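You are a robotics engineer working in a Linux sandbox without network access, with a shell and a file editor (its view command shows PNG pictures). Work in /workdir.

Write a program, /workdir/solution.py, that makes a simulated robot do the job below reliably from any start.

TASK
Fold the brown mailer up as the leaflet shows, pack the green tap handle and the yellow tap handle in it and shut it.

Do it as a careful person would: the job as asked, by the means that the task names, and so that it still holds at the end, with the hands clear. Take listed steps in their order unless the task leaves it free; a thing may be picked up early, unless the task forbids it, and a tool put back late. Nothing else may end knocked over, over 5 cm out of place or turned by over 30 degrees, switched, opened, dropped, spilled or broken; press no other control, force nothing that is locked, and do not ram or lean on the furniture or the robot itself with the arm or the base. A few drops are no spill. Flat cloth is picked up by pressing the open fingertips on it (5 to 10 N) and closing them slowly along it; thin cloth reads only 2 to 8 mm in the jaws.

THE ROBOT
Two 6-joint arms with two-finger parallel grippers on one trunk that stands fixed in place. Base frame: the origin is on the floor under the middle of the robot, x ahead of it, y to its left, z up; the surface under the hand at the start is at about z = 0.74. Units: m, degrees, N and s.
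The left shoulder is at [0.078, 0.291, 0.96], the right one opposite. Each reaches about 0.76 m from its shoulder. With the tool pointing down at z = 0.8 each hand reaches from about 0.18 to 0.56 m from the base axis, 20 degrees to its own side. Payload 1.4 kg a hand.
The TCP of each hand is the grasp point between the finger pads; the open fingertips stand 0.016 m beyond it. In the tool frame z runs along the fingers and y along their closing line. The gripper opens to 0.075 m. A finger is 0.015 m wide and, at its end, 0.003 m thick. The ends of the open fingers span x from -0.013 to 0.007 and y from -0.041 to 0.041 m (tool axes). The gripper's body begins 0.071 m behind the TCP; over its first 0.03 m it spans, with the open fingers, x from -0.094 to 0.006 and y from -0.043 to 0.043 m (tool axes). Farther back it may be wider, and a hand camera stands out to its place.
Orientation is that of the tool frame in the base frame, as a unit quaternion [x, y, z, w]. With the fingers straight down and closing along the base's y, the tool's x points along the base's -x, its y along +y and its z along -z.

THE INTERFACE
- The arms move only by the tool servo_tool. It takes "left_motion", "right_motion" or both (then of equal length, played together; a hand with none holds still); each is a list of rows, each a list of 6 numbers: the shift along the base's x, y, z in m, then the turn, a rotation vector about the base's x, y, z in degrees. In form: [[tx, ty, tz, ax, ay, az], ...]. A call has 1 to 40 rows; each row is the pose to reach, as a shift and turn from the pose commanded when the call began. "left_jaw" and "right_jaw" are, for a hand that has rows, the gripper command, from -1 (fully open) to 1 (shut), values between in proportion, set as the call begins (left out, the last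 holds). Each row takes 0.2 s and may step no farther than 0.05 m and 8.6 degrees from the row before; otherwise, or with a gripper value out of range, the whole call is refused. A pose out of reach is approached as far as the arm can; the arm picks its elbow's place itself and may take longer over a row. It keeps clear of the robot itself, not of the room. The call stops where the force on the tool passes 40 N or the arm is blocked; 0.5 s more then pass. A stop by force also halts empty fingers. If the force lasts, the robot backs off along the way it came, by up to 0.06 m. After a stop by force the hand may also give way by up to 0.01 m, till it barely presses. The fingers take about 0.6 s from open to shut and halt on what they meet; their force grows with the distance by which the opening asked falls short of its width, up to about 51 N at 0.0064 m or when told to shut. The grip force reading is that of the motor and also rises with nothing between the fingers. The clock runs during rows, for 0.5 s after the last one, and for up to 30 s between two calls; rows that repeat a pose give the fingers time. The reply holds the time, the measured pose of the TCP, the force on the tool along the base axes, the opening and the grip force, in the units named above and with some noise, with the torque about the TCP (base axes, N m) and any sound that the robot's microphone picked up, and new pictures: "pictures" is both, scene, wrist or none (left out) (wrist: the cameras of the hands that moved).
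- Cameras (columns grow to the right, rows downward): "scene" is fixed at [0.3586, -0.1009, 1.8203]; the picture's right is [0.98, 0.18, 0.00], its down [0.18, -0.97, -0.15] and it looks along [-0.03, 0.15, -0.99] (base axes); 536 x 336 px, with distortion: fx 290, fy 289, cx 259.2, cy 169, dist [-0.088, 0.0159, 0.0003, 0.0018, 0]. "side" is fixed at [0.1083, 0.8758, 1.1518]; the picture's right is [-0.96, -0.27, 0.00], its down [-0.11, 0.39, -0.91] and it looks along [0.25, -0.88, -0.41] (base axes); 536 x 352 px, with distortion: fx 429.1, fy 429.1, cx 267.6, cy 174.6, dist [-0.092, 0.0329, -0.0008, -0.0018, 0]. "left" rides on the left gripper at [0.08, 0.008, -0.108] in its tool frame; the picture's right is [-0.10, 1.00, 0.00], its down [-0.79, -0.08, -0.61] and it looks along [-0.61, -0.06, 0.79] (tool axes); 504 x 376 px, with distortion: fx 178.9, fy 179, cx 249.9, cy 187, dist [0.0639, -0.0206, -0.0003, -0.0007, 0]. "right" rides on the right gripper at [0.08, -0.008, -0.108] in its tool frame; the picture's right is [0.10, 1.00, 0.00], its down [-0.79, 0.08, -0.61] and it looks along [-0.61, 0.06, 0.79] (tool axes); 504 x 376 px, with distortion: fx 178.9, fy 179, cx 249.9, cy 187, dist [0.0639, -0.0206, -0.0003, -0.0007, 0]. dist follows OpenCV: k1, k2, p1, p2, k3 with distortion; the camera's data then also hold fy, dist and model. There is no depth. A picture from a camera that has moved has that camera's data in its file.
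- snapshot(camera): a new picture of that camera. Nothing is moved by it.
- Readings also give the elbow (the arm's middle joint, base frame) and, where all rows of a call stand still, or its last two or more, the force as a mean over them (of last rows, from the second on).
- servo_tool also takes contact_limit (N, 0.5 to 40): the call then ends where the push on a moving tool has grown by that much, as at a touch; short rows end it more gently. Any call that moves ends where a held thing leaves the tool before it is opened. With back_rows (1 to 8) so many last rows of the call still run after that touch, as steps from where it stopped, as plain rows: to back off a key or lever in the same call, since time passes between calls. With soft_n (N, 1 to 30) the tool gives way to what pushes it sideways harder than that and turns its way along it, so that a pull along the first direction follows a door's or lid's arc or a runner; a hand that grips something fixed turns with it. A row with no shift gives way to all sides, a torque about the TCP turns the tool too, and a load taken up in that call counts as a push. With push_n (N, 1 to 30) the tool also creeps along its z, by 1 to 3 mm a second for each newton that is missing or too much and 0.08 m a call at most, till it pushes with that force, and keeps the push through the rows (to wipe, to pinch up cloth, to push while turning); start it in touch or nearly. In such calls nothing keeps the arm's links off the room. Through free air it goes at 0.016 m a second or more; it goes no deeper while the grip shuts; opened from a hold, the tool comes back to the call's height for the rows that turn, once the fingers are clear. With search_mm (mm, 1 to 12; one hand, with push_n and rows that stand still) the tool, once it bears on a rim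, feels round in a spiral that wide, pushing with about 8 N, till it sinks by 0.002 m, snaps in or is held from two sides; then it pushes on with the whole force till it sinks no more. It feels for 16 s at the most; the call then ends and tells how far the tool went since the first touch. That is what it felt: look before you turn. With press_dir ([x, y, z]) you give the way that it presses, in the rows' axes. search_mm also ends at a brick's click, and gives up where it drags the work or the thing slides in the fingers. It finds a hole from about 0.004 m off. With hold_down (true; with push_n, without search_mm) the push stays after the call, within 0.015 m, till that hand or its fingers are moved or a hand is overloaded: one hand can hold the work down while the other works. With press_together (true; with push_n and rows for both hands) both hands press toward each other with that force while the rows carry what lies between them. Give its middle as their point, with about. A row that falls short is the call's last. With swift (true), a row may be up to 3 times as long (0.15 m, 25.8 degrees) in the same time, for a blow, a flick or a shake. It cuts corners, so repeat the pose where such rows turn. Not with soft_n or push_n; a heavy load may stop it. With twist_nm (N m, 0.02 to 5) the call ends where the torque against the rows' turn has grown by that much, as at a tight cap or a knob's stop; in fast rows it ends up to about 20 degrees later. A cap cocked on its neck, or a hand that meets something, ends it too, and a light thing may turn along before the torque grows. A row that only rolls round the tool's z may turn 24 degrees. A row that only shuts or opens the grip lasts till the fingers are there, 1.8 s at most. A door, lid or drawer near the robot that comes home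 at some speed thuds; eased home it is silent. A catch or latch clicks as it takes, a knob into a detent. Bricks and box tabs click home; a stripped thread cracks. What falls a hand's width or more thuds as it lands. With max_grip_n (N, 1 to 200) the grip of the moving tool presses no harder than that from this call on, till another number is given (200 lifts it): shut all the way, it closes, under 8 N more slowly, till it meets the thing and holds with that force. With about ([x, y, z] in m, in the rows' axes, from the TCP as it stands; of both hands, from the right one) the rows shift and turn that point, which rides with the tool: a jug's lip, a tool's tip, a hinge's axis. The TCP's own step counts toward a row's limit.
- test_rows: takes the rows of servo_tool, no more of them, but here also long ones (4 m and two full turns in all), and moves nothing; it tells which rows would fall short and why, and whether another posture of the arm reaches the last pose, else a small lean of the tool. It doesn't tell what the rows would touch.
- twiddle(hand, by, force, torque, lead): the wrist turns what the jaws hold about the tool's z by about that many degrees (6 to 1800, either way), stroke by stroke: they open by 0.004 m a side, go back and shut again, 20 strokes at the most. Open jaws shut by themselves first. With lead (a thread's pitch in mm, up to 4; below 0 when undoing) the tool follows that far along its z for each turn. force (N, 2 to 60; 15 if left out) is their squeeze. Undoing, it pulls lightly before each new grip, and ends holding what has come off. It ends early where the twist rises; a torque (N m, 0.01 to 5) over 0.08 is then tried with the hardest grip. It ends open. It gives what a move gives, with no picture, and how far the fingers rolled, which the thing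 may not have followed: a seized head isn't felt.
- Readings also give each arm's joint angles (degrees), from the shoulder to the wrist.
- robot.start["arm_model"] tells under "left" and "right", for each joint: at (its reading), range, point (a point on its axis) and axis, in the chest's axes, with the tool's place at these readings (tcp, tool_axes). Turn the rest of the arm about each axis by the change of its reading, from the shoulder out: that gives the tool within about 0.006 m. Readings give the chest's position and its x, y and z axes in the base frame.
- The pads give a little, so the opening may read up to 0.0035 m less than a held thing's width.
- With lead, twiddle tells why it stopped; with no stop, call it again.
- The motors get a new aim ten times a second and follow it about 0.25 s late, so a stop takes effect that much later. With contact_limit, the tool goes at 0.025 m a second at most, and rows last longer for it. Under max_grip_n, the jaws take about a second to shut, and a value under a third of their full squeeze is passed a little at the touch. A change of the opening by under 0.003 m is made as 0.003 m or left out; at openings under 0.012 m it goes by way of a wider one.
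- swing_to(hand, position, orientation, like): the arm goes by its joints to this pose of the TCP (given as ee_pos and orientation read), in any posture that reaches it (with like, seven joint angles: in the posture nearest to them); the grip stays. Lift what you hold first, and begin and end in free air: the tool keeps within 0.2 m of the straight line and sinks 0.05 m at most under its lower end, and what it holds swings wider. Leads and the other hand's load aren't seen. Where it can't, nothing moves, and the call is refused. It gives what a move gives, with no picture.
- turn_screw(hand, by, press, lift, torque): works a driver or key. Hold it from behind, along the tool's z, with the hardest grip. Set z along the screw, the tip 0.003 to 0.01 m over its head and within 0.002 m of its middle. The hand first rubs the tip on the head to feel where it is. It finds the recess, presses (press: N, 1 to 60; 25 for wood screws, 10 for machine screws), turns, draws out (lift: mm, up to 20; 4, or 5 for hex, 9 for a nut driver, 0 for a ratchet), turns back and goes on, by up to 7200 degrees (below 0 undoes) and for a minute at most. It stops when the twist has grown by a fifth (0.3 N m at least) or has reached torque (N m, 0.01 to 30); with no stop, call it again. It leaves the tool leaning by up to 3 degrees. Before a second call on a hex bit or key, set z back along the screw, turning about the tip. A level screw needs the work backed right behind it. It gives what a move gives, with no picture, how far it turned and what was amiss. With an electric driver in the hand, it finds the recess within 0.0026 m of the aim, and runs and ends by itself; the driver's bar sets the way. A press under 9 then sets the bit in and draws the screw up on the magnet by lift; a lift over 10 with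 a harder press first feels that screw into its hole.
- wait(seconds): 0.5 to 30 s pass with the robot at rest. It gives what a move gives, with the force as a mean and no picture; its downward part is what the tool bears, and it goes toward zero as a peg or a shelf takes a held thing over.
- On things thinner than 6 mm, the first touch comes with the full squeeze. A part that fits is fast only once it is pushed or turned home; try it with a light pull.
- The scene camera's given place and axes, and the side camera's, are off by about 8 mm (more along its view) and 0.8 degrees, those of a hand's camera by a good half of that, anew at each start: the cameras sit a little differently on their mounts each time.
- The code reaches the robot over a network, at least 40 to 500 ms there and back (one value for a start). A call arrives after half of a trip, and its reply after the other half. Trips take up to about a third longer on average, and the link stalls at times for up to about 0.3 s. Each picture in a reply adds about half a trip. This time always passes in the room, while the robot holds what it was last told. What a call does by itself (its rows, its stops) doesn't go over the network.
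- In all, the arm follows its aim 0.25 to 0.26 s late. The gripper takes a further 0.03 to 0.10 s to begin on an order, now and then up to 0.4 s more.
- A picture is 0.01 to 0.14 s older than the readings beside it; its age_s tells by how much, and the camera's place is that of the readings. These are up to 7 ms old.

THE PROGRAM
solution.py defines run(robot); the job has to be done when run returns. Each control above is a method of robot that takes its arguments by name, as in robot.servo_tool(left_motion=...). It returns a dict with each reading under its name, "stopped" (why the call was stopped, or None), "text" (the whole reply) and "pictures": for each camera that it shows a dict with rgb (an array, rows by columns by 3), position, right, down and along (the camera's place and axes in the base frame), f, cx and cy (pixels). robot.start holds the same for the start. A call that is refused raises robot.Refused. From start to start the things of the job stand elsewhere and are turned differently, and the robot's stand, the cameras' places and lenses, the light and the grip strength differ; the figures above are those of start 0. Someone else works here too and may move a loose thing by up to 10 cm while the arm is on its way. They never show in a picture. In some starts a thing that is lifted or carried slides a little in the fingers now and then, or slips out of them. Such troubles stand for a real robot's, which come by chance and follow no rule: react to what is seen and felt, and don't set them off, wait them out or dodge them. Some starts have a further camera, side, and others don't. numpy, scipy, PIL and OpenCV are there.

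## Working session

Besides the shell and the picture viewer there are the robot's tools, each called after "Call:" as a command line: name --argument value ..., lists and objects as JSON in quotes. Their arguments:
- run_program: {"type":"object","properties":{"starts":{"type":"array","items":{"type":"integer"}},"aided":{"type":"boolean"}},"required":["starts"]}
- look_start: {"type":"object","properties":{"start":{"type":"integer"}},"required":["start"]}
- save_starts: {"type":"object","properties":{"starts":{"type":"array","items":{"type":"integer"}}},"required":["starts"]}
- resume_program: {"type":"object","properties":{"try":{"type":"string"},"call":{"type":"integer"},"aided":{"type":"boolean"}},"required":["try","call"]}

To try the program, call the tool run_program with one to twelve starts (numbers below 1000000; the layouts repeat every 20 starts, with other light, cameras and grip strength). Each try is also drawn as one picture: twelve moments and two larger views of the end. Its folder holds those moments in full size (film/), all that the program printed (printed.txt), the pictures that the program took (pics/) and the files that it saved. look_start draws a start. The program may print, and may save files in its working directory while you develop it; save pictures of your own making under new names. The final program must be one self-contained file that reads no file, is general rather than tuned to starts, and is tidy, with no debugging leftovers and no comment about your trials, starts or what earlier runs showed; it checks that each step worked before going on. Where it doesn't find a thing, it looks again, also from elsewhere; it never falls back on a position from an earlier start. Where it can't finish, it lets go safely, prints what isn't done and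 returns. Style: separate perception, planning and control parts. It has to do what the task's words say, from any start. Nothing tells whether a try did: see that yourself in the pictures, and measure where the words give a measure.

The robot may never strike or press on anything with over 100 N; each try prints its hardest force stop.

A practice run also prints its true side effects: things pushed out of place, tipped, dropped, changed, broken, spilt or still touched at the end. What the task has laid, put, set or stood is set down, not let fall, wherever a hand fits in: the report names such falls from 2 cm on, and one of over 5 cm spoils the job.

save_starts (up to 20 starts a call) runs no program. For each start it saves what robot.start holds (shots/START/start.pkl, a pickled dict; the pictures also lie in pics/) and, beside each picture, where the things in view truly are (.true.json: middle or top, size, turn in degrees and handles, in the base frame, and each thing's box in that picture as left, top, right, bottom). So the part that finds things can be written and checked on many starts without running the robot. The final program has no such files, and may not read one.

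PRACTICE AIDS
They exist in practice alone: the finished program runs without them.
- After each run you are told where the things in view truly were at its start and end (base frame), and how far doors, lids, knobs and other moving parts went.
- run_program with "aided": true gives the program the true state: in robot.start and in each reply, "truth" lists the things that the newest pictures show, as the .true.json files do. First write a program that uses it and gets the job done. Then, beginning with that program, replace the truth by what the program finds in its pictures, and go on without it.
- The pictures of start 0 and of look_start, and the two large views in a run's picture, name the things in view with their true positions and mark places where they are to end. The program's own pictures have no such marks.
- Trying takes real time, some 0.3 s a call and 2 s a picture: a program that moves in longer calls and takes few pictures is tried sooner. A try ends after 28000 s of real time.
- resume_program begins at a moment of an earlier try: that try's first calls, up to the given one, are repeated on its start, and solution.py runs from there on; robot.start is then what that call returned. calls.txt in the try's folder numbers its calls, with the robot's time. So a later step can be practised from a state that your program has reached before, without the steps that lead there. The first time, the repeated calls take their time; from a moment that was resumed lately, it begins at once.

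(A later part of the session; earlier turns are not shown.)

```bash
cd /workdir; cat src/58_job.py
```

```text
class Job(Bench):
    """The steps of the job."""

    def find_things(self):
        self.rig.move({hand: [aside(hand)] for hand in HANDS}, jaws=dict.fromkeys(HANDS, JAW_SPAN), free=True)
        self.leaflet = None
        self.place = self.search("the mailer", HANDS, lambda view: find_blank(view, (400, 0, 0), (260, 300, 180)), 0.2)

        def leaflet(view):
            view.hide([carry(self.place, points) for points in PANEL_POINTS.values()], 2)
            return find_leaflet(view)

        self.leaflet = self.search("the leaflet", HANDS, leaflet, 0.4)
        for colour in HANDLES:
            place, fit = find_handle(self.look("scene"), colour)
            if fit > 0.25:
                self.handles[colour] = place

    def calibrate(self):
        """Measures the errors of the arms and the cameras by looking at the flat blank."""
        before = self.place
        middle = planar(np.clip(self.place[0, 3], 320, 380), np.clip(self.place[1, 3], -60, 60), 0)
        views = {hand: [] for hand in HANDS}
        for hand in HANDS:
            for look in CALIBRATION_LOOKS:
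                with suppress(Unreachable):
                    self.travel(hand, middle @ MIRROR[hand] @ look @ MIRROR[hand])
                    views[hand].append(self.rig.look(hand))
            self.step_aside(hand)
        scene = self.rig.look("scene")
        after = find_blank(scene, place_of(before), (120, 120, 30))[0]
        if distance(before, after) > 20:
            raise Trouble("the mailer has been moved")
        offsets, mounts, self.place = calibrate_arms(self.rig.arms, views, self.place)
        for hand, arm in self.rig.arms.items():
            arm.chain, arm.mount = arm.chain.corrected(offsets[hand]), mounts[hand]
        self.rig.scene = calibrate_fixed(scene, self.place)
        self.calibrated_at = self.place
        correction = self.place @ inverse(after)
        self.leaflet = correction @ self.leaflet
        self.handles = {colour: correction @ place for colour, place in self.handles.items()}

    def take_bearings(self):
        self.find_things()
        self.calibrate()

    # ---- the handles ----

    def plan_carry(self, colour, goals):
        """A grasp, and the places by which the handle goes from where it lies to the end of one of the goals."""
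        hand, place = HANDLES[colour], self.handles[colour]
        router = self.router(hand, JAW_SPAN, carry(self.leaflet, LEAFLET_POINTS))
        for grasp in handle_grasps():
            for way in sorted((way for goal in goals for way in carrying(place, goal)), key=turning):
                tools = [shifted(place @ grasp, HOVER), place @ grasp] + [stop @ grasp for stop in way]
                if router.allows(self.rig.arms[hand].q, tools + [shifted(tools[-1], HOVER)]):
                    return grasp, way
        return None, None

    def fetch(self, colour):
        """Pushes a handle that no grasp reaches some way toward its berth."""
        hand = HANDLES[colour]
        router = self.router(hand, 0, carry(self.leaflet, LEAFLET_POINTS))
        tools = next((way for way in fetching(hand, self.handles[colour]) if router.allows(self.rig.arms[hand].q, way)), None)
        if tools is None:
            raise Trouble(f"the {colour} handle is out of reach")
        self.travel(hand, tools[0], 0)
        self.rig.settle(hand)
        self.rig.move({hand: tools[1:]}, speed=8)
        self.step_aside(hand)

    def pick(self, colour, goals):
        """Takes hold of a handle, after a last look at it from just above."""
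        hand = HANDLES[colour]
        for _ in range(8):
            self.locate(colour)
            grasp, way = self.plan_carry(colour, goals)
            if grasp is None:
                self.fetch(colour)
                continue
            tool = self.handles[colour] @ grasp
            if row_count(self.rig.arms[hand].target, shifted(tool, HOVER), 20, 10) == 1:
                break
            self.travel(hand, shifted(tool, HOVER), JAW_SPAN)
        else:
            raise Trouble(f"the {hand} hand does not get over the {colour} handle")
        self.rig.move({hand: [shifted(tool, 28 * UP)]}, jaws={hand: JAW_SPAN}, free=True)
        self.rig.settle(hand)
        self.rig.move({hand: [tool]}, speed=8)
        self.pinch(hand, f"the {colour} handle", HANDLE_WIDTH - 7, HANDLE_WIDTH + 5)
        return grasp, way

    def regauge(self, colour, grasp):
        """The grasp as the hand's camera shows it: a handle may slide in the fingers."""
        hand = HANDLES[colour]
        held = self.rig.arms[hand].pose @ inverse(grasp)
        view, lying = self.rig.look(hand), planar(*place_of(held))
        view.pose = lying @ inverse(held) @ view.pose
        place, fit = find_handle(view, colour, lying[:3, 3], 90)
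        slid = place_of(inverse(lying) @ place)
        return shifted(grasp, (-slid[0], 0, 0)) if fit > 0.33 and abs(slid[2]) < 20 else grasp

    def move_handle(self, colour, goals, release):
        """Carries a handle low over the table, sets it down and lets go by opening the fingers so wide."""
        hand = HANDLES[colour]
        grasp, way = self.pick(colour, goals)
        self.laden.add(hand)
        for stops, speed in ((way[:1], 8), (way[1:12], 20), (way[12:-1], 20), (way[-2:-1], 8)):
            self.rig.move({hand: [stop @ grasp for stop in stops]}, speed=speed)
            if self.rig.arms[hand].opening < HANDLE_WIDTH / 2:
                raise Trouble(f"the {colour} handle has slipped out of the fingers")
            self.handles[colour] = planar(*place_of(stops[-1]))
            grasp = self.regauge(colour, grasp)
        self.rig.settle(hand)
        self.rig.move({hand: [way[-1] @ grasp]}, speed=8)
        self.rig.grip(hand, release)
        self.laden.remove(hand)
        self.rig.move({hand: [shifted(way[-1] @ grasp, way[-1][:3, :3] @ HOVER)]}, speed=12)
        self.locate(colour)

    def parked(self, colour):
        return colour in self.handles and np.all(
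            np.abs(carry(self.handles[colour], HANDLE_POINTS)[:, :2] - berths(HANDLES[colour])[0][-1][:2, 3]) < (110, 45))

    def packed(self, colour):
        return np.all(np.abs(carry(inverse(self.place) @ self.handles[colour], HANDLE_POINTS)[:, :2]) < (64, 100))

    def park_handles(self):
        """Lays the handles beside the room that the folding needs."""
        for colour, hand in HANDLES.items():
            if not self.parked(colour):
                self.move_handle(colour, berths(hand), JAW_SPAN)
                self.step_aside(hand)
            if not self.parked(colour):
                raise Trouble(f"the {colour} handle is not where it was to be laid")

    def pack_handles(self):
        for colour, hand in HANDLES.items():
            self.survey(hand)
            self.locate(colour)
            if not self.packed(colour):
                self.step_aside(*HANDS)
                self.move_handle(colour, packings(hand, self.place), HANDLE_WIDTH + 7)
                self.survey(hand)
            if not self.packed(colour):
                raise Trouble(f"the {colour} handle is not in the box")

    # ---- moving the mailer ----

    def room_to_leaflet(self):
        """The least x of the leaflet's foot straight ahead of the robot."""
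        foot = carry(self.leaflet, LEAFLET_POINTS[LEAFLET_POINTS[:, 2] == 0])
        return foot[np.argsort(np.abs(foot[:, 1]))[:20], 0].min()

    def slide(self, x, yaw, leeway):
        """Slides the mailer to straight ahead of the robot, with its lid pointing away, to within so many tolerances."""
        flat = self.folds["back"] < 10
        for _ in range(12):
            now = place_of(self.place)
            ahead = x if abs(now[2]) < 45 else max(x, self.room_to_leaflet() - BLANK_END - 35)
            goal = planar(ahead, 0 if flat else now[1], yaw)
            error = np.abs((place_of(goal) - now) / SLIDING_TOLERANCES).max()
            if error < leeway:
                return
            leeway += 0.25 * (error < 2)
            paths, end = sliding(self.place, goal, flat)
            for hand, path in paths.items():
                self.travel(hand, shifted(path[0].pose, 70 * UP), 0)
            self.rig.move({hand: [shifted(path[0].pose, 8 * UP)] for hand, path in paths.items()}, free=True)
            self.rig.settle(*HANDS)
            self.rig.move({hand: [path[0].pose, *path[:2]] for hand, path in paths.items()}, speed=4)
            self.rig.follow({hand: path[2:-1] + [Step(path[-2].pose, path[0].push)] * 4 for hand, path in paths.items()},
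                            speed=15, most=3, rows=3, gain=(0.8, 0.8, 0))
            self.rig.move({hand: [path[-1], path[-1].pose, shifted(path[-1].pose, 70 * UP)]
                           for hand, path in paths.items()}, speed=12)
            self.place = end
            self.look_out("left")
            self.survey("right")
        raise Trouble("the mailer does not follow the fingertips")

    def square_blank(self, leeway=1.0):
        """The blank is to lie short of the leaflet, clear of the trunk and, but for its very edge, on the table."""
        room = self.room_to_leaflet()
        self.slide(np.clip(room - BLANK_END - 14, 312, max(338, room - TABLE_DEPTH + 95)), -2.5, leeway)

    def push_out(self, leeway=1.0):
        """With its lid raised, the mailer has room farther from the robot."""
        self.slide(min(self.room_to_leaflet() - 168, 426), 0, leeway)

    # ---- folding ----

    def flick(self, hand, flap, force):
        """Bends a flat flap up by pushing on its edge with a fingertip, so that it stays a little raised."""
        def nail():
            return carry(self.local(hand, measured=True), (5, FLICK_OPENING / 2, TIP_Z)) - [0, flap.edge, 0]

        self.approach(hand, flap.nail(20, 40), FLICK_OPENING)
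        self.go(hand, [flap.nail(8, 12)], free=True)
        self.rig.settle(hand)
        self.go(hand, [flap.nail(8, -2), flap.nail(8, -2, (0, 0, -2))], speed=3)
        bite, arc = flap.flick(nail()[2], force)
        self.go(hand, bite, speed=3)
        self.go(hand, arc, speed=3)
        _, beyond, z = nail()
        self.go(hand, [flap.nail(beyond + 3, z + 2), flap.nail(10, z + 8)], speed=8)

    def scoop(self, hand, flap, what):
        """Gets the lower finger under a raised flap and pinches it."""
        far, near, level, under = flap.scooping(*flap.rim(hand, self.folds))
        self.approach(hand, far, flap.opening)
        self.go(hand, [near], speed=15, free=True)
        self.rig.settle(hand)
        self.go(hand, [level], speed=4, free=True)
        self.rig.settle(hand)
        self.go(hand, [under, flap.grasp], speed=4)
        self.pinch(hand, what)

    def crease_walls(self):
        """Swings the blank up by a wing, first at the front wall's crease and then at the back wall's."""
        worker, holder = "right", "left"
        self.square_blank(leeway=3.2)
        self.hold(holder, "lid")
        self.survey(worker)
        if self.folds["right wing"] < 10:
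            self.flick(worker, WING, 12)
            self.survey(worker, {"right wing": 22})
            self.require("right wing", 8)
        self.scoop(worker, WING, "a wing")
        self.survey(holder, {"right wing": 40})
        if self.folds["front"] < 12:
            self.hold(holder, "front wall")
            grasp = self.local(worker)
            self.go(worker, swinging(grasp, FRONT_X, range(5, 71, 5), 1.5) + swinging(grasp, FRONT_X, range(65, 29, -5)),
                    speed=12)
            self.let_go(holder)
            self.go(worker, swinging(grasp, FRONT_X, range(25, -1, -5)), speed=12)
            self.survey(holder, {"front": 28})
            self.require("front", 12)
        self.hold(holder, "floor's front")
        self.survey()
        grasp = self.local(worker)
        self.go(worker, swinging(grasp, BACK_X, range(5, 71, 5), 2.2) + swinging(grasp, BACK_X, range(65, 31, -5)),
                speed=8)
        self.rig.grip(worker, 40)
        self.withdraw(worker, back=55)
        self.survey(worker, {"back": 27, "lid": 0, "right wing": 27})
        self.require("back", 12)

    def raise_back_wall(self):
        """Bends the back wall far over, so that it springs back to upright. The holder bends the lid away."""
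        worker, holder = "right", "left"
        self.square_blank(leeway=3.2)
        self.hold(holder, "floor's front")
        under, up, down, over, back = back_wall_moves(np.clip(self.folds["back"] + 0.65 * self.folds["lid"] - 2, 18, 30))
        self.approach(worker, under[0], 0)
        self.go(worker, under, speed=15)
        self.go(worker, up, speed=12)
        self.go(worker, down, speed=8)
        self.follow(worker, over)
        (out, _, spin), point, _, _ = HOLDS["floor's front"]
        for lean in (2, -12):
            self.go(holder, [touching((out, lean, spin), np.array([*point, CARD]), force=16)], spin=3)
        self.go(worker, back, speed=6)
        self.withdraw(worker, (15, 10, 0), (22, 80, 10), speed=10)
        self.look_out(holder)
        self.survey(worker, {"back": 78, "lid": -40})
        self.require("back", 62)

    def raise_front_wall(self):
        worker, holder = "right", "left"
        self.push_out()
        self.hold(holder, "floor's back")
        self.survey(worker)
        behind, over, back = front_wall_moves(self.folds["front"])
        self.approach(worker, shifted(behind.pose, (0, 30, 70)), 0)
        self.go(worker, [behind], free=True)
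        self.follow(worker, over)
        self.go(worker, back, speed=8)
        self.withdraw(worker, (0, 10, 50))
        self.look_out(holder)
        self.survey(worker, {"front": 78})
        self.require("front", 62)

    def fold_ears(self, wall):
        for worker in ("right", "left"):
            ear = f"{worker} {wall} ear"
            if self.folds[ear] < 70:
                self.look_out(worker)
                self.hold(OTHER[worker], "floor's side")
                self.survey(worker)
                behind, fold, back = ear_moves(wall, self.folds[wall])
                self.approach(worker, shifted(behind.pose, (0, 35, 10)), 0)
                self.rig.settle(worker)
                self.go(worker, [behind], speed=12, free=True)
                self.follow(worker, fold, speed=6, most=2, rows=3)
                self.go(worker, back, speed=8)
                self.withdraw(worker, (0, 50, 25))
                self.survey(worker, {ear: 87, wall: self.folds[wall] - 3})
                self.require(ear, 70)

    def fold_back_ears(self):
        self.square_blank(leeway=3.2)
        self.fold_ears("back")

    def fold_front_ears(self):
        self.push_out(leeway=3.2)
        self.fold_ears("front")

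    def raise_side(self, hand, force):
        """Bends a side's outer wall up, so that it stays half raised. The force is that on the flap's edge."""
        top, outer = f"{hand} top", f"{hand} outer"
        if SIDE_FLAP.rim(hand, self.folds)[1] < 12:
            self.flick(hand, SIDE_FLAP, force)
            self.survey(hand, {top: 25, f"{hand} inner": 2})
            self.require(top, 8)
        self.scoop(hand, SIDE_FLAP, "a side wall")
        self.go(hand, SIDE_FLAP.raising(), speed=10)
        self.rig.grip(hand, 40)
        self.withdraw(hand, (0, 50, 0), back=45)
        self.survey(hand, {outer: 36, top: 27})
        self.require(outer, 25)

    def press_ears(self, hand):
        """Presses on the ears on the hand's side and draws them together, until the front and back walls stand
        just short of upright: only then does a side wall fit between them and over the ears."""
        walls = np.array([self.folds["front"], self.folds["back"]])
        opening, above = on_ears(*walls, clear=60)
        self.approach(hand, above, opening)
        self.go(hand, [on_ears(*walls, clear=12)[1]], free=True)
        self.rig.settle(hand)
        self.go(hand, [on_ears(*walls, 2)[1], on_ears(*walls, 10)[1]], speed=3)
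        self.holds[hand] = "ears"
        aims = np.linspace(walls, (89, 89), 5)[1:]
        for _ in range(5):
            for aim in aims:
                opening, step = on_ears(*aim, 15)
                self.go(hand, [step], opening, speed=3, spin=3)
            self.survey(None, {"front": 87, "back": 87})
            short = 88.3 - np.array([self.folds["front"], self.folds["back"]])
            if np.abs(short).max() < 2:
                break
            aims = [np.clip(aim + np.clip(0.55 * short + 0.45 * short.mean(), -6, 6), 76, 101)]
        self.require("front", 85, 91.3)
        self.require("back", 85, 91.3)

    def roll_side(self, hand):
        """Pushes the outer wall up, rolls the inner wall over the ears and presses its tab home."""
        arm, clicks = self.rig.arms[hand], self.rig.clicks
        behind = SIDE_FLAP.behind(35, clear=6)
        self.approach(hand, shifted(behind.pose, (0, 50, 10)), 0)
        self.rig.settle(hand)
        self.go(hand, [behind] + [SIDE_FLAP.behind(angle, 2) for angle in range(44, 93, 8)]
                + [SIDE_FLAP.behind(87, 1, height=59)], speed=8)
        for number, (opening, step) in enumerate(SIDE_FLAP.rolling()):
            self.go(hand, [step], opening, speed=6)
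            if number == 0:
                self.follow(hand, [step] * 3, most=4, rows=1, gain=(0.8, 0, 0.8))
            if number > 4 and abs(arm.miss[1]) > 12:
                raise Trouble(f"the {hand} wall does not roll over")
        for _ in range(4):
            self.go(hand, [SIDE_FLAP.astride(10, 28)], 0, speed=6, max_grip_n=200)
            self.rig.grip(hand, 0)
            if arm.opening < 10:
                tool = self.local(hand, measured=True)
                self.go(hand, [tool, Step(tool, -14 * UP)])
                self.rig.grip(hand, 0, max_grip_n=6)
                self.go(hand, [Step(tool, -14 * UP)])
                self.go(hand, [self.local(hand, measured=True)])
            if self.rig.clicks > clicks:
                break
            self.rig.grip(hand, arm.opening + 5)
        else:
            raise Trouble(f"the tab of the {hand} wall does not click home")
        self.rig.grip(hand, 0, max_grip_n=200)
        self.go(hand, [Step(self.local(hand), -10 * UP)])
        self.holds[hand] = "side wall"
        self.locked |= {name for name in BOX if name.startswith((hand, *(("front", "back") if self.locked else ())))}
        self.folds.update({name: BOX[name] for name in self.locked})

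    def roll_first_side(self):
        worker, holder = "left", "right"
        if self.folds["left outer"] < 25:
            self.hold(holder, "floor's side")
            self.raise_side(worker, 8)
        self.look_out(worker)
        self.survey(holder)
        self.press_ears(holder)
        self.roll_side(worker)
        self.let_go(holder)

    def roll_second_side(self):
        worker, holder = "right", "left"
        self.hold_wall(holder, "side wall")
        self.survey(worker)
        if self.folds["right outer"] < 25:
            self.raise_side(worker, 11)
        self.roll_side(worker)
        self.let_go(worker)
        self.look_out(holder)

    # ---- shutting ----

    def lead_box(self, hand, place=None):
        """Slides the box by its near wall, by default to where the other arm reaches the lid best."""
        self.hold_wall(hand, "near wall")
        grip = WALL_GRIPS["near wall"][0]
        self.go(hand, [self.local(hand)])
        self.place = planar(376, -4 * SIDE[hand], SIDE[hand]) if place is None else place
        self.follow(hand, [shifted(grip, UP)] * 3, speed=8, most=3)
        self.go(hand, [Step(grip, -10 * UP)])

    def fold_tuck(self):
        worker, holder = "left", "right"
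        self.look_out(worker)
        self.survey(holder)
        self.lead_box(holder)
        self.survey(worker)
        hook, grasp, fold = tuck_moves(self.folds["lid"])
        self.approach(worker, shifted(hook[0], (-5, 55, 15)), 50)
        self.rig.settle(worker)
        self.go(worker, hook, speed=10)
        self.go(worker, [grasp], 0, speed=10)
        self.pinch(worker, "the tuck flap")
        self.go(worker, fold, speed=10)
        self.rig.grip(worker, 40)
        self.withdraw(worker, back=60)
        self.survey(worker, {"lid": -14, "tuck": 52})
        self.require("tuck", 35)

    def fold_wing(self, hand):
        """Pushes a wing round and squeezes it flat on the lid, so that it springs back to a right angle."""
        lid = self.folds["lid"]
        self.approach(hand, drawn_back(behind_wing(lid, 0, clear=14).pose, 38), WING_OPENING)
        self.rig.settle(hand)
        self.go(hand, [behind_wing(lid, 0, clear=14), behind_wing(lid, 0)], speed=10)
        for stretch in wing_pushes(lid):
            self.follow(hand, stretch, most=3)
        for opening, depth in ((34, 8), (18, 4), (0, 3)):
            self.go(hand, [round_wing(depth)], opening, speed=6)
        self.pinch(hand, "a folded wing", 4.0, 9.0)
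        self.go(hand, [behind_wing(0, 140)], WING_OPENING, speed=8)
        self.go(hand, [behind_wing(0, angle, clear=3) for angle in range(130, 69, -10)], speed=10)
        self.withdraw(hand, back=40)
        self.survey(hand, {f"{hand} wing": 97, "lid": -1})
        self.require(f"{hand} wing", 86)

    def fold_wings(self):
        for worker in HANDS:
            holder = OTHER[worker]
            if self.folds[f"{worker} wing"] < 86:
                if holder not in self.holds:
                    self.survey(worker)
                    self.lead_box(holder)
                    self.survey()
                self.fold_wing(worker)

    def back_box(self, hand):
        """Sets the fingertips against the back wall."""
        self.approach(hand, shifted(backstop(clear=16).pose, (0, 60, 10)), 0)
        self.go(hand, [backstop(clear=12)], speed=15)
        self.rig.settle(hand)
        self.go(hand, [backstop(clear=-5)], speed=4)
        self.holds[hand] = "back wall"
        self.survey()

    def lead_tuck_in(self, worker, holder):
        """Brings the lid half down, bends the tuck flap until it will pass behind the front wall, and leads it in."""
        stop, rest = self.local(holder), (self.folds["lid"], self.folds["tuck"])
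        self.approach(worker, on_flap(*rest, clear=28), 60)
        self.go(worker, [on_flap(*rest, clear=10)], speed=12, free=True, max_grip_n=9)
        self.rig.settle(worker)
        self.follow(worker, [on_flap(*key) for key in between([(*rest, 0.3), (43, rest[1] + 17, 1.2)], 6)],
                    speed=6, most=2, rows=3)
        self.survey(None, {"lid": 43, "tuck": 63})
        self.require("lid", 32, 58)
        for key in CLASP_KEYS:
            opening, step = clasping(*key)
            paths = {worker: [self.world(worker, step)],
                     holder: [self.world(holder, Step(stop, (-max(step.push[0] - 1, 0), 0, 0)))]}
            self.rig.move(paths, speed=5, jaws={worker: opening})
            self.rig.follow({hand: path * 2 for hand, path in paths.items()}, most=3, rows=1)
        self.follow(worker, [clasping(angle, *key[1:])[1] for angle in (49, 51, 53, 55, 57, 59, 61, 63, 64, 64)], most=4)
        self.survey(None, {"lid": 64, "tuck": 110})
        self.require("lid", 60)
        self.rig.move({worker: [Step(self.rig.arms[worker].target, -3 * UP)], holder: [self.world(holder, stop)]})

    def shut_lid(self):
        """One hand backs the box while the other leads the tuck flap in and presses the lid down."""
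        worker, holder = "right", "left"
        if self.folds["lid"] < 10:
            self.fold_wings()
            self.lead_box(holder, planar(362, 0, 0))
            self.let_go(holder)
            self.survey(worker)
        if self.folds["lid"] < 60:
            self.back_box(holder)
            self.lead_tuck_in(worker, holder)
        else:
            self.approach(worker, shifted(on_lid(self.folds["lid"], -12, 0, 60).pose, 30 * UP), 60)
        for key in PRESS_KEYS:
            if key[0] > min(self.folds["lid"] - 4, 90):
                self.go(worker, [on_lid(*key)], key[3], speed=4)
        self.withdraw(worker, (0, 0, 80), speed=8)
        self.rig.grip(worker, JAW_SPAN, max_grip_n=200)
        self.let_go(holder)
        self.survey(worker, {"lid": 90, "tuck": 88})
        self.require("lid", 84)
        self.require("tuck", 75)
        self.step_aside(*HANDS)


STEPS = [("find the things and calibrate the arms", Job.calibrate),
         ("lay the handles aside", Job.park_handles), ("square the blank up", Job.square_blank),
         ("crease the front and back walls", Job.crease_walls), ("raise the back wall", Job.raise_back_wall),
         ("fold its ears in", Job.fold_back_ears), ("raise the front wall", Job.raise_front_wall),
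         ("fold its ears in", Job.fold_front_ears),
         ("roll the left wall in", Job.roll_first_side), ("roll the right wall in", Job.roll_second_side),
         ("pack the handles", Job.pack_handles), ("fold the tuck flap", Job.fold_tuck),
         ("fold the wings", Job.fold_wings), ("shut the lid", Job.shut_lid)]

TRIES = 6


def persist(job, what, step):
    """Does a step. After a mishap the hands let go, and it is taken up again from what the pictures show."""
    for attempt in range(1, TRIES + 1):
        try:
            if attempt > 1 and job.rig.calibrated:
                job.take_stock()
            step(job)
            return True
        except (Trouble, job.rig.robot.Refused) as trouble:
            print(f"Try {attempt} to {what}: {trouble}.")
            with suppress(Trouble, job.rig.robot.Refused):
                job.release()
    return False


def run(robot):
    job = Job(Rig(robot))
    for number, (what, step) in enumerate(STEPS):
        if not persist(job, what, step):
            print("Not done: " + "; ".join(what for what, _ in STEPS[number:]) + ".")
            return
    print("The mailer is folded, packed and shut.")
```

```bash
cd /workdir; cat src/55_bench.py src/50_control.py
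```

```text
class Bench:
    """The hands at the table: what is known of the things on it, and moves in the mailer's frame."""

    def __init__(self, rig):
        self.rig = rig
        self.place = self.leaflet = None
        self.folds = {name: 0.0 for name in PANELS if name != "floor"}
        self.locked = set()
        self.handles = {}
        self.holds = {}
        self.laden = set()

    def world(self, hand, step):
        step, frame = as_step(step), self.place @ MIRROR[hand]
        return Step(frame @ step.pose @ MIRROR[hand], frame[:3, :3] @ step.push)

    def local(self, hand, measured=False):
        """Where a hand is meant to be, or is, in the frame of its moves."""
        arm = self.rig.arms[hand]
        return MIRROR[hand] @ inverse(self.place) @ (arm.pose if measured else arm.target) @ MIRROR[hand]

    def go(self, hand, path, opening=None, **options):
        self.rig.move({hand: [self.world(hand, step) for step in path]},
                      jaws=None if opening is None else {hand: opening}, **options)

    def follow(self, hand, path, **options):
        self.rig.follow({hand: [self.world(hand, step) for step in path]}, **options)

    def withdraw(self, hand, *shifts, back=0.0, speed=15.0):
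        """Stops pushing, draws the tool back along its fingers and then shifts it."""
        tool = self.local(hand)
        self.go(hand, [tool, drawn_back(tool, back)] + [shifted(drawn_back(tool, back), s) for s in shifts], speed=speed)

    def obstacles(self):
        things = [(self.place, mailer_points(self.folds)), (self.leaflet, LEAFLET_POINTS), (np.eye(4), [UP])]
        things += [(place, HANDLE_POINTS) for place in self.handles.values()]
        return np.vstack([carry(place, points) for place, points in things if place is not None])

    def router(self, hand, opening, things):
        arm = self.rig.arms[hand]
        return Router(arm.chain, SIDE[hand], max(arm.opening, opening), things,
                      np.vstack(self.rig.arms[OTHER[hand]].parts))

    def travel(self, hand, tool, opening=None):
        """Takes a hand through free air to a pose in the base frame."""
        self.let_go(hand)
        arm = self.rig.arms[hand]
        if opening in (None, JAW_SPAN) and arm.opening > 70 and row_count(arm.target, tool, 10, 3) == 1:
            return
        path = self.router(hand, opening or 0.0, self.obstacles()).plan(arm.goal, tool)
        self.rig.move({hand: path}, speed=40, spin=8, jaws=None if opening is None else {hand: opening}, free=True)

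    def approach(self, hand, step, opening=None):
        self.travel(hand, self.world(hand, step).pose, opening)

    def step_aside(self, *hands):
        for hand in hands:
            self.travel(hand, aside(hand), JAW_SPAN)

    def look(self, camera):
        """A picture, with the arms and the leaflet left out of account."""
        view = self.rig.look(camera)
        if self.leaflet is not None:
            view.hide([carry(self.leaflet, LEAFLET_POINTS)], 6)
        return view

    def search(self, what, hands, finder, least):
        """What a finder makes out with this least fit, in pictures from more and more places."""
        place, fit = finder(self.look("scene"))
        for hand in hands:
            for viewpoint in searching(hand):
                if fit < least:
                    self.travel(hand, viewpoint, JAW_SPAN)
                    place, fit = finder(self.look(hand))
        if fit < least:
            raise Trouble(f"{what} is nowhere to be seen")
        return place

    def locate(self, colour):
        """Finds a handle, first with its own hand's camera near where it was and then anywhere."""
        hand, fit = HANDLES[colour], 0.0
        if colour in self.handles:
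            place, fit = find_handle(self.look(hand), colour, self.handles[colour][:3, 3])
        if fit < 0.33:
            place = self.search(f"the {colour} handle", [hand], lambda view: find_handle(view, colour), 0.33)
        self.handles[colour] = place

    def look_out(self, hand):
        self.travel(hand, lookout(hand, self.place), JAW_SPAN)

    def measure(self, views, doubtful):
        place, folds, fit = track(views, self.place, self.folds, doubtful, self.locked)
        if fit < 50:
            raise Trouble("the pictures do not show the mailer as it should be")
        self.place, self.folds = place, folds

    def survey(self, looker=None, expected=None):
        """Measures the mailer's place and folds anew. A free hand may go to where it sees it well."""
        self.folds.update(expected or {})
        if looker:
            self.look_out(looker)
        self.measure([self.rig.look(camera) for camera in ("scene", *HANDS)], list(expected or {}))

    def take_stock(self):
        """Measures the mailer with all of its folds in doubt."""
        self.look_out("left")
        self.survey("right", self.folds)

    def hold(self, hand, spot):
        """Presses the mailer on the table with a hand's fingertips."""
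        if self.holds.get(hand) == spot:
            return
        lean, point, force, opening = HOLDS[spot]
        point = np.array([*point, CARD])
        self.approach(hand, touching(lean, point, clear=70), opening)
        self.go(hand, [touching(lean, point, clear=9)], free=True)
        self.rig.settle(hand)
        self.go(hand, [touching(lean, point), touching(lean, point, force=force)], speed=3)
        self.holds[hand] = spot

    def hold_wall(self, hand, wall):
        """Pinches a wall of the box and presses it on the table."""
        if self.holds.get(hand) == wall:
            return
        grip, thickest = WALL_GRIPS[wall]
        self.approach(hand, shifted(grip, (-15, 0, 50)), 36)
        self.go(hand, [shifted(grip, 26 * UP)], free=True)
        self.rig.settle(hand)
        self.go(hand, [grip], speed=10)
        self.pinch(hand, f"the {wall}", 1.0, thickest)
        self.go(hand, [Step(grip, -10 * UP)])
        self.holds[hand] = wall

    def let_go(self, hand):
        spot = self.holds.pop(hand, None)
        if spot in WALL_GRIPS:
            self.go(hand, [self.local(hand)])
            self.rig.grip(hand, 30)
            self.withdraw(hand, (0, 0, 26), (-18, 0, 60))
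        elif spot == "back wall":
            self.withdraw(hand, (15, 10, 0), (15, 70, 20))
        elif spot:
            self.withdraw(hand, (0, 0, 65))

    def pinch(self, hand, what, thinnest=1.0, thickest=4.5):
        self.rig.grip(hand, 0)
        if not thinnest < self.rig.arms[hand].opening < thickest:
            raise Trouble(f"the {hand} fingers did not get hold of {what}")

    def require(self, fold, low, high=180.0):
        if not low < self.folds[fold] < high:
            raise Trouble(f"the crease of the {fold} stands at {self.folds[fold]:.0f} degrees")

    def release(self):
        """Gets both hands off whatever they are at."""
        for hand in sorted(HANDS, key=self.holds.__contains__):
            arm = self.rig.arms[hand]
            if hand in self.holds:
                self.let_go(hand)
            elif arm.pose[2, 3] < TABLE_Z + 190:
                self.rig.move({hand: [arm.pose]})
                if hand in self.laden and arm.opening > HANDLE_WIDTH / 2:
                    self.rig.move({hand: [shifted(arm.pose, (TABLE_Z + 5 - carry(arm.pose, TIP)[2]) * UP)]}, speed=8)
                self.laden.discard(hand)
                self.rig.grip(hand, arm.opening + 20 * (arm.opening > 1), max_grip_n=200)
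                self.rig.move({hand: [drawn_back(arm.target, 60)]}, speed=10)
            self.rig.anchor(hand)
        self.step_aside(*HANDS)


# ======================================================================================
# Control
# ======================================================================================

FRICTION_LAG = np.array([0.48, 0.5, 0.6, 0.85, 0.85, 0.85])
LAG_PER_TORQUE = np.array([0.1, 0.125, 0.09, 0.25, 1.2, 0.0]) / 1000
UNBORNE_WEIGHT = 0.03
JOINT_STIFFNESS = np.array([70.0, 70.0, 70.0, 20.0, 20.0, 10.0]) * 1000
ROW_SHIFT, ROW_TURN, MOST_ROWS = 48.0, 8.3, 40


def read_pose(reply, hand):
    x, y, z, w = unit(reply[f"{hand}_orientation"])
    v = np.array([x, y, z])
    matrix = (w * w - v @ v) * np.eye(3) + 2 * np.outer(v, v) + 2 * w * np.cross(np.eye(3), v)
    return pose(matrix, np.array(reply[f"{hand}_ee_pos"]) * 1000)


class Arm:
    """One arm: its readings, its errors as far as they are known, and what it was last told."""

    def __init__(self, name, start):
        self.name = name
        chest = pose(np.array(start["chest axes"]).T, np.array(start["chest position"]) * 1000)
        self.chain = self.nominal = Chain(start["arm_model"][name], chest)
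        self.mount = self.given_mount = inverse(read_pose(start, name)) @ camera_pose(start["pictures"][name])
        self.lags = np.array([FRICTION_LAG, FRICTION_LAG])
        self.read(start)
        self.give_in()

    def read(self, reply):
        coarse = np.array(reply[f"{self.name}_joint angles"])[JOINTS]
        fine = self.nominal.solve(read_pose(reply, self.name), coarse)
        self.q = coarse if fine is None or np.abs(fine - coarse).max() > 1 else fine
        self.opening = reply[f"{self.name}_gripper_width"] * 1000
        self.force = np.array(reply[f"{self.name}_wrist_force"])

    def give_in(self):
        """The robot has taken the measured pose as its command."""
        self.aim, self.goal, self.push = self.q.copy(), self.q.copy(), np.zeros(3)

    @property
    def pose(self):
        return self.chain.forward(self.q)

    @property
    def target(self):
        return self.chain.forward(self.goal)

    @property
    def parts(self):
        return arm_parts(self.chain, self.q, self.opening)

    @property
    def miss(self):
        """From where the fingertips are to where they are meant to be."""
        return carry(self.target, TIP) - carry(self.pose, TIP)

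    def trace(self, steps):
        """Joint readings that put the true tool at each step's pose."""
        goals = [self.goal]
        for step in steps:
            goals.append(self.chain.reach(step.pose, goals[-1], LEEWAY))
            if goals[-1] is None:
                raise Unreachable(f"the {self.name} arm cannot reach a pose that it needs")
        return np.array(goals[1:])

    def bend(self, q, push):
        """How far the soft joints must be commanded beyond their place to push with this force,
        and by how much more their friction then makes them trail."""
        torque, weight = self.chain.jacobian(q, TIP)[1][:3].T @ push, self.chain.weight(q)
        return (np.degrees((torque - UNBORNE_WEIGHT * weight) / JOINT_STIFFNESS),
                LAG_PER_TORQUE * np.abs(torque - weight))

    def push_for(self, shift):
        """The force with which the soft joints resist this shift of the fingertips."""
        jacobian = self.chain.jacobian(self.q, TIP)[1][:3]
        return np.linalg.solve(jacobian / JOINT_STIFFNESS @ jacobian.T, shift)

    def lead(self, goals, steps, linger):
        """Commands for the rows: ahead of the goal by the friction's lag while a joint moves."""
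        aims, bend = [], self.bend(self.goal, self.push)[0]
        was = self.goal if np.any(self.push) else self.q
        for goal, step in zip(goals, steps):
            before, (bend, lag) = bend, self.bend(goal, step.push)
            way = np.clip((goal - was) / 0.04 + np.clip((bend - before) / 0.1, -1, 1), -1, 1)
            aims.append(goal + bend + way * (lag + np.where(way > 0, *self.lags)))
            was = goal
        aims += [aims[-1]] * linger + [was + bend]
        limits = self.chain.limits
        return np.clip([self.kept_off(aim) for aim in aims], limits[:, 0] + 0.3, limits[:, 1] - 0.3), way

    def kept_off(self, aim):
        """The command, moved ahead if it lies in the space that the robot keeps free before its trunk."""
        short = 4.0 - trunk_gap(self.nominal, aim)
        moved = self.nominal.solve(shifted(self.nominal.forward(aim), (short, 0, 0)), aim) if short > 0 else None
        return aim if moved is None else moved

    def learn(self, way):
        """After a move through free air, what is left of each joint's error is a lag misjudged."""
        for j in np.flatnonzero(np.abs(way) == 1):
            row = 0 if way[j] > 0 else 1
            self.lags[row, j] += 0.5 * np.clip((self.goal[j] - self.q[j]) * way[j], -0.4, 0.4)


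class Rig:
    """Both arms and the cameras."""

    def __init__(self, robot):
        self.robot = robot
        self.reply = robot.start
        self.clicks = 0
        self.adrift = set()
        self.calibrated = False
        self.scene = camera_pose(robot.start["pictures"]["scene"])
        self.casts = {camera: colour_cast(picture["rgb"]) for camera, picture in robot.start["pictures"].items()}
        self.arms = {hand: Arm(hand, robot.start) for hand in HANDS}

    def call(self, control, **arguments):
        self.reply = getattr(self.robot, control)(**arguments)
        self.clicks += "click" in self.reply["text"]
        for arm in self.arms.values():
            arm.read(self.reply)
        return self.reply

    def look(self, camera):
        """A new picture, with what the arms cover left out of account."""
        view = View(camera, self.robot.snapshot(camera=camera)["pictures"][camera], self.casts[camera])
        if camera in self.arms:
            arm = self.arms[camera]
            joints = arm.nominal.solve(view.given @ inverse(arm.given_mount), arm.q)
            view.joints = arm.q if joints is None else joints
            view.opening, view.pose = arm.opening, arm.chain.forward(view.joints) @ arm.mount
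        else:
            view.pose = self.scene
        view.hide([part for arm in self.arms.values() for part in arm.parts])
        return view

    def move(self, paths, speed=30.0, spin=6.0, jaws=None, linger=1, free=False, **options):
        """Takes the hands along their paths of steps together; speed and spin are for one row."""
        steps = {hand: subdivide(Step(self.arms[hand].target, self.arms[hand].push), path, speed, spin)
                 for hand, path in paths.items()}
        count = max(map(len, steps.values()))
        aims, goals, ways = {}, {}, {}
        for hand, own in steps.items():
            arm = self.arms[hand]
            goals[hand] = arm.trace(own)
            aims[hand], ways[hand] = arm.lead(goals[hand], own, linger + count - len(own))
        for hand, opening in (jaws or {}).items():
            options[f"{hand}_jaw"] = float(np.clip(1 - 2 * opening / JAW_SPAN, -1, 1))
        self.play(aims, options)
        for hand, own in steps.items():
            arm = self.arms[hand]
            arm.goal, arm.push = goals[hand][-1], own[-1].push
            if free:
                arm.learn(ways[hand])

    def paced(self, rows):
        """The rows, with more between them wherever one step would be too long."""
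        last, out = {hand: self.arms[hand].aim for hand in rows[0]}, []
        for row in rows:
            parts = max(row_count(*map(self.arms[hand].nominal.forward, (last[hand], row[hand])),
                                  ROW_SHIFT, ROW_TURN, (0, 0, 0)) for hand in row)
            out += [{hand: last[hand] + (row[hand] - last[hand]) * (k + 1) / parts for hand in row}
                    for k in range(parts)]
            last = row
        return out

    def play(self, aims, options):
        """Sends joint commands as rows. A stop because card has slid off the fingers is no trouble."""
        rows = [dict(zip(aims, row)) for row in zip(*aims.values())]
        while rows:
            rows = self.paced(rows)
            chunk, rows = rows[:MOST_ROWS], rows[MOST_ROWS:]
            for hand in chunk[0]:
                arm = self.arms[hand]
                origin = arm.nominal.forward(arm.aim)
                options[f"{hand}_motion"] = [
                    [*(t[:3, 3] - origin[:3, 3]) / 1000, *rotation_vector(t[:3, :3] @ origin[:3, :3].T)]
                    for t in (arm.nominal.forward(row[hand]) for row in chunk)]
                arm.aim = chunk[-1][hand]
            reply = self.call("servo_tool", **options)
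            if "left the tool" in (reply["stopped"] or ""):
                held = {hand: arm.aim for hand, arm in self.arms.items()}
                rows = [{**held, **row} for row in chunk[int(re.search(r"row (\d+)", reply["stopped"])[1]) - 1:] + rows]
                for arm in self.arms.values():
                    arm.aim = arm.q.copy()
            elif reply["stopped"] or "out of reach" in reply["text"]:
                for hand in HANDS if reply["stopped"] else chunk[0]:
                    self.arms[hand].give_in()
                    self.adrift.add(hand)
                raise Trouble(f"a move ended early: {reply['stopped'] or 'out of reach'}")

    def anchor(self, hand):
        """After a move that ended early, makes sure of a free hand's command by giving it anew."""
        if hand in self.adrift:
            arm = self.arms[hand]
            arm.give_in()
            self.call("swing_to", hand=hand, position=self.reply[f"{hand}_ee_pos"],
                      orientation=self.reply[f"{hand}_orientation"], like=self.reply[f"{hand}_joint angles"])
            self.adrift.remove(hand)

    def follow(self, paths, speed=5.0, most=8.0, rows=2, gain=(0.8, 0.8, 0.8)):
        """Takes hands along paths against a load, pushing harder, up to a limit, wherever they fall behind."""
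        steps = {hand: subdivide(Step(self.arms[hand].target, self.arms[hand].push), path, speed, 6.0)
                 for hand, path in paths.items()}
        extra = {hand: np.zeros(3) for hand in paths}
        for first in range(0, max(map(len, steps.values())), rows):
            self.move({hand: [Step(step.pose, step.push + extra[hand]) for step in own[first:first + rows]]
                       for hand, own in steps.items() if first < len(own)})
            for hand in paths:
                extra[hand] += gain * self.arms[hand].push_for(self.arms[hand].miss * np.sign(gain))
                extra[hand] *= min(1.0, most / (np.linalg.norm(extra[hand]) + 1e-9))

    def settle(self, *hands, within=0.7):
        """Nudges hands that are in free air until they are where they are meant to be."""
        for _ in range(3):
            off = [hand for hand in hands if np.linalg.norm(self.arms[hand].miss) > within]
            if not off:
                return
            self.move({hand: [Step(self.arms[hand].target)] for hand in off}, linger=2, free=True)

    def grip(self, hand, opening, **options):
        """Opens or shuts the fingers while the arm holds still."""
        self.call("servo_tool", **{f"{hand}_motion": [[0.0] * 6] * 2,
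                                   f"{hand}_jaw": float(np.clip(1 - 2 * opening / JAW_SPAN, -1, 1))}, **options)
```

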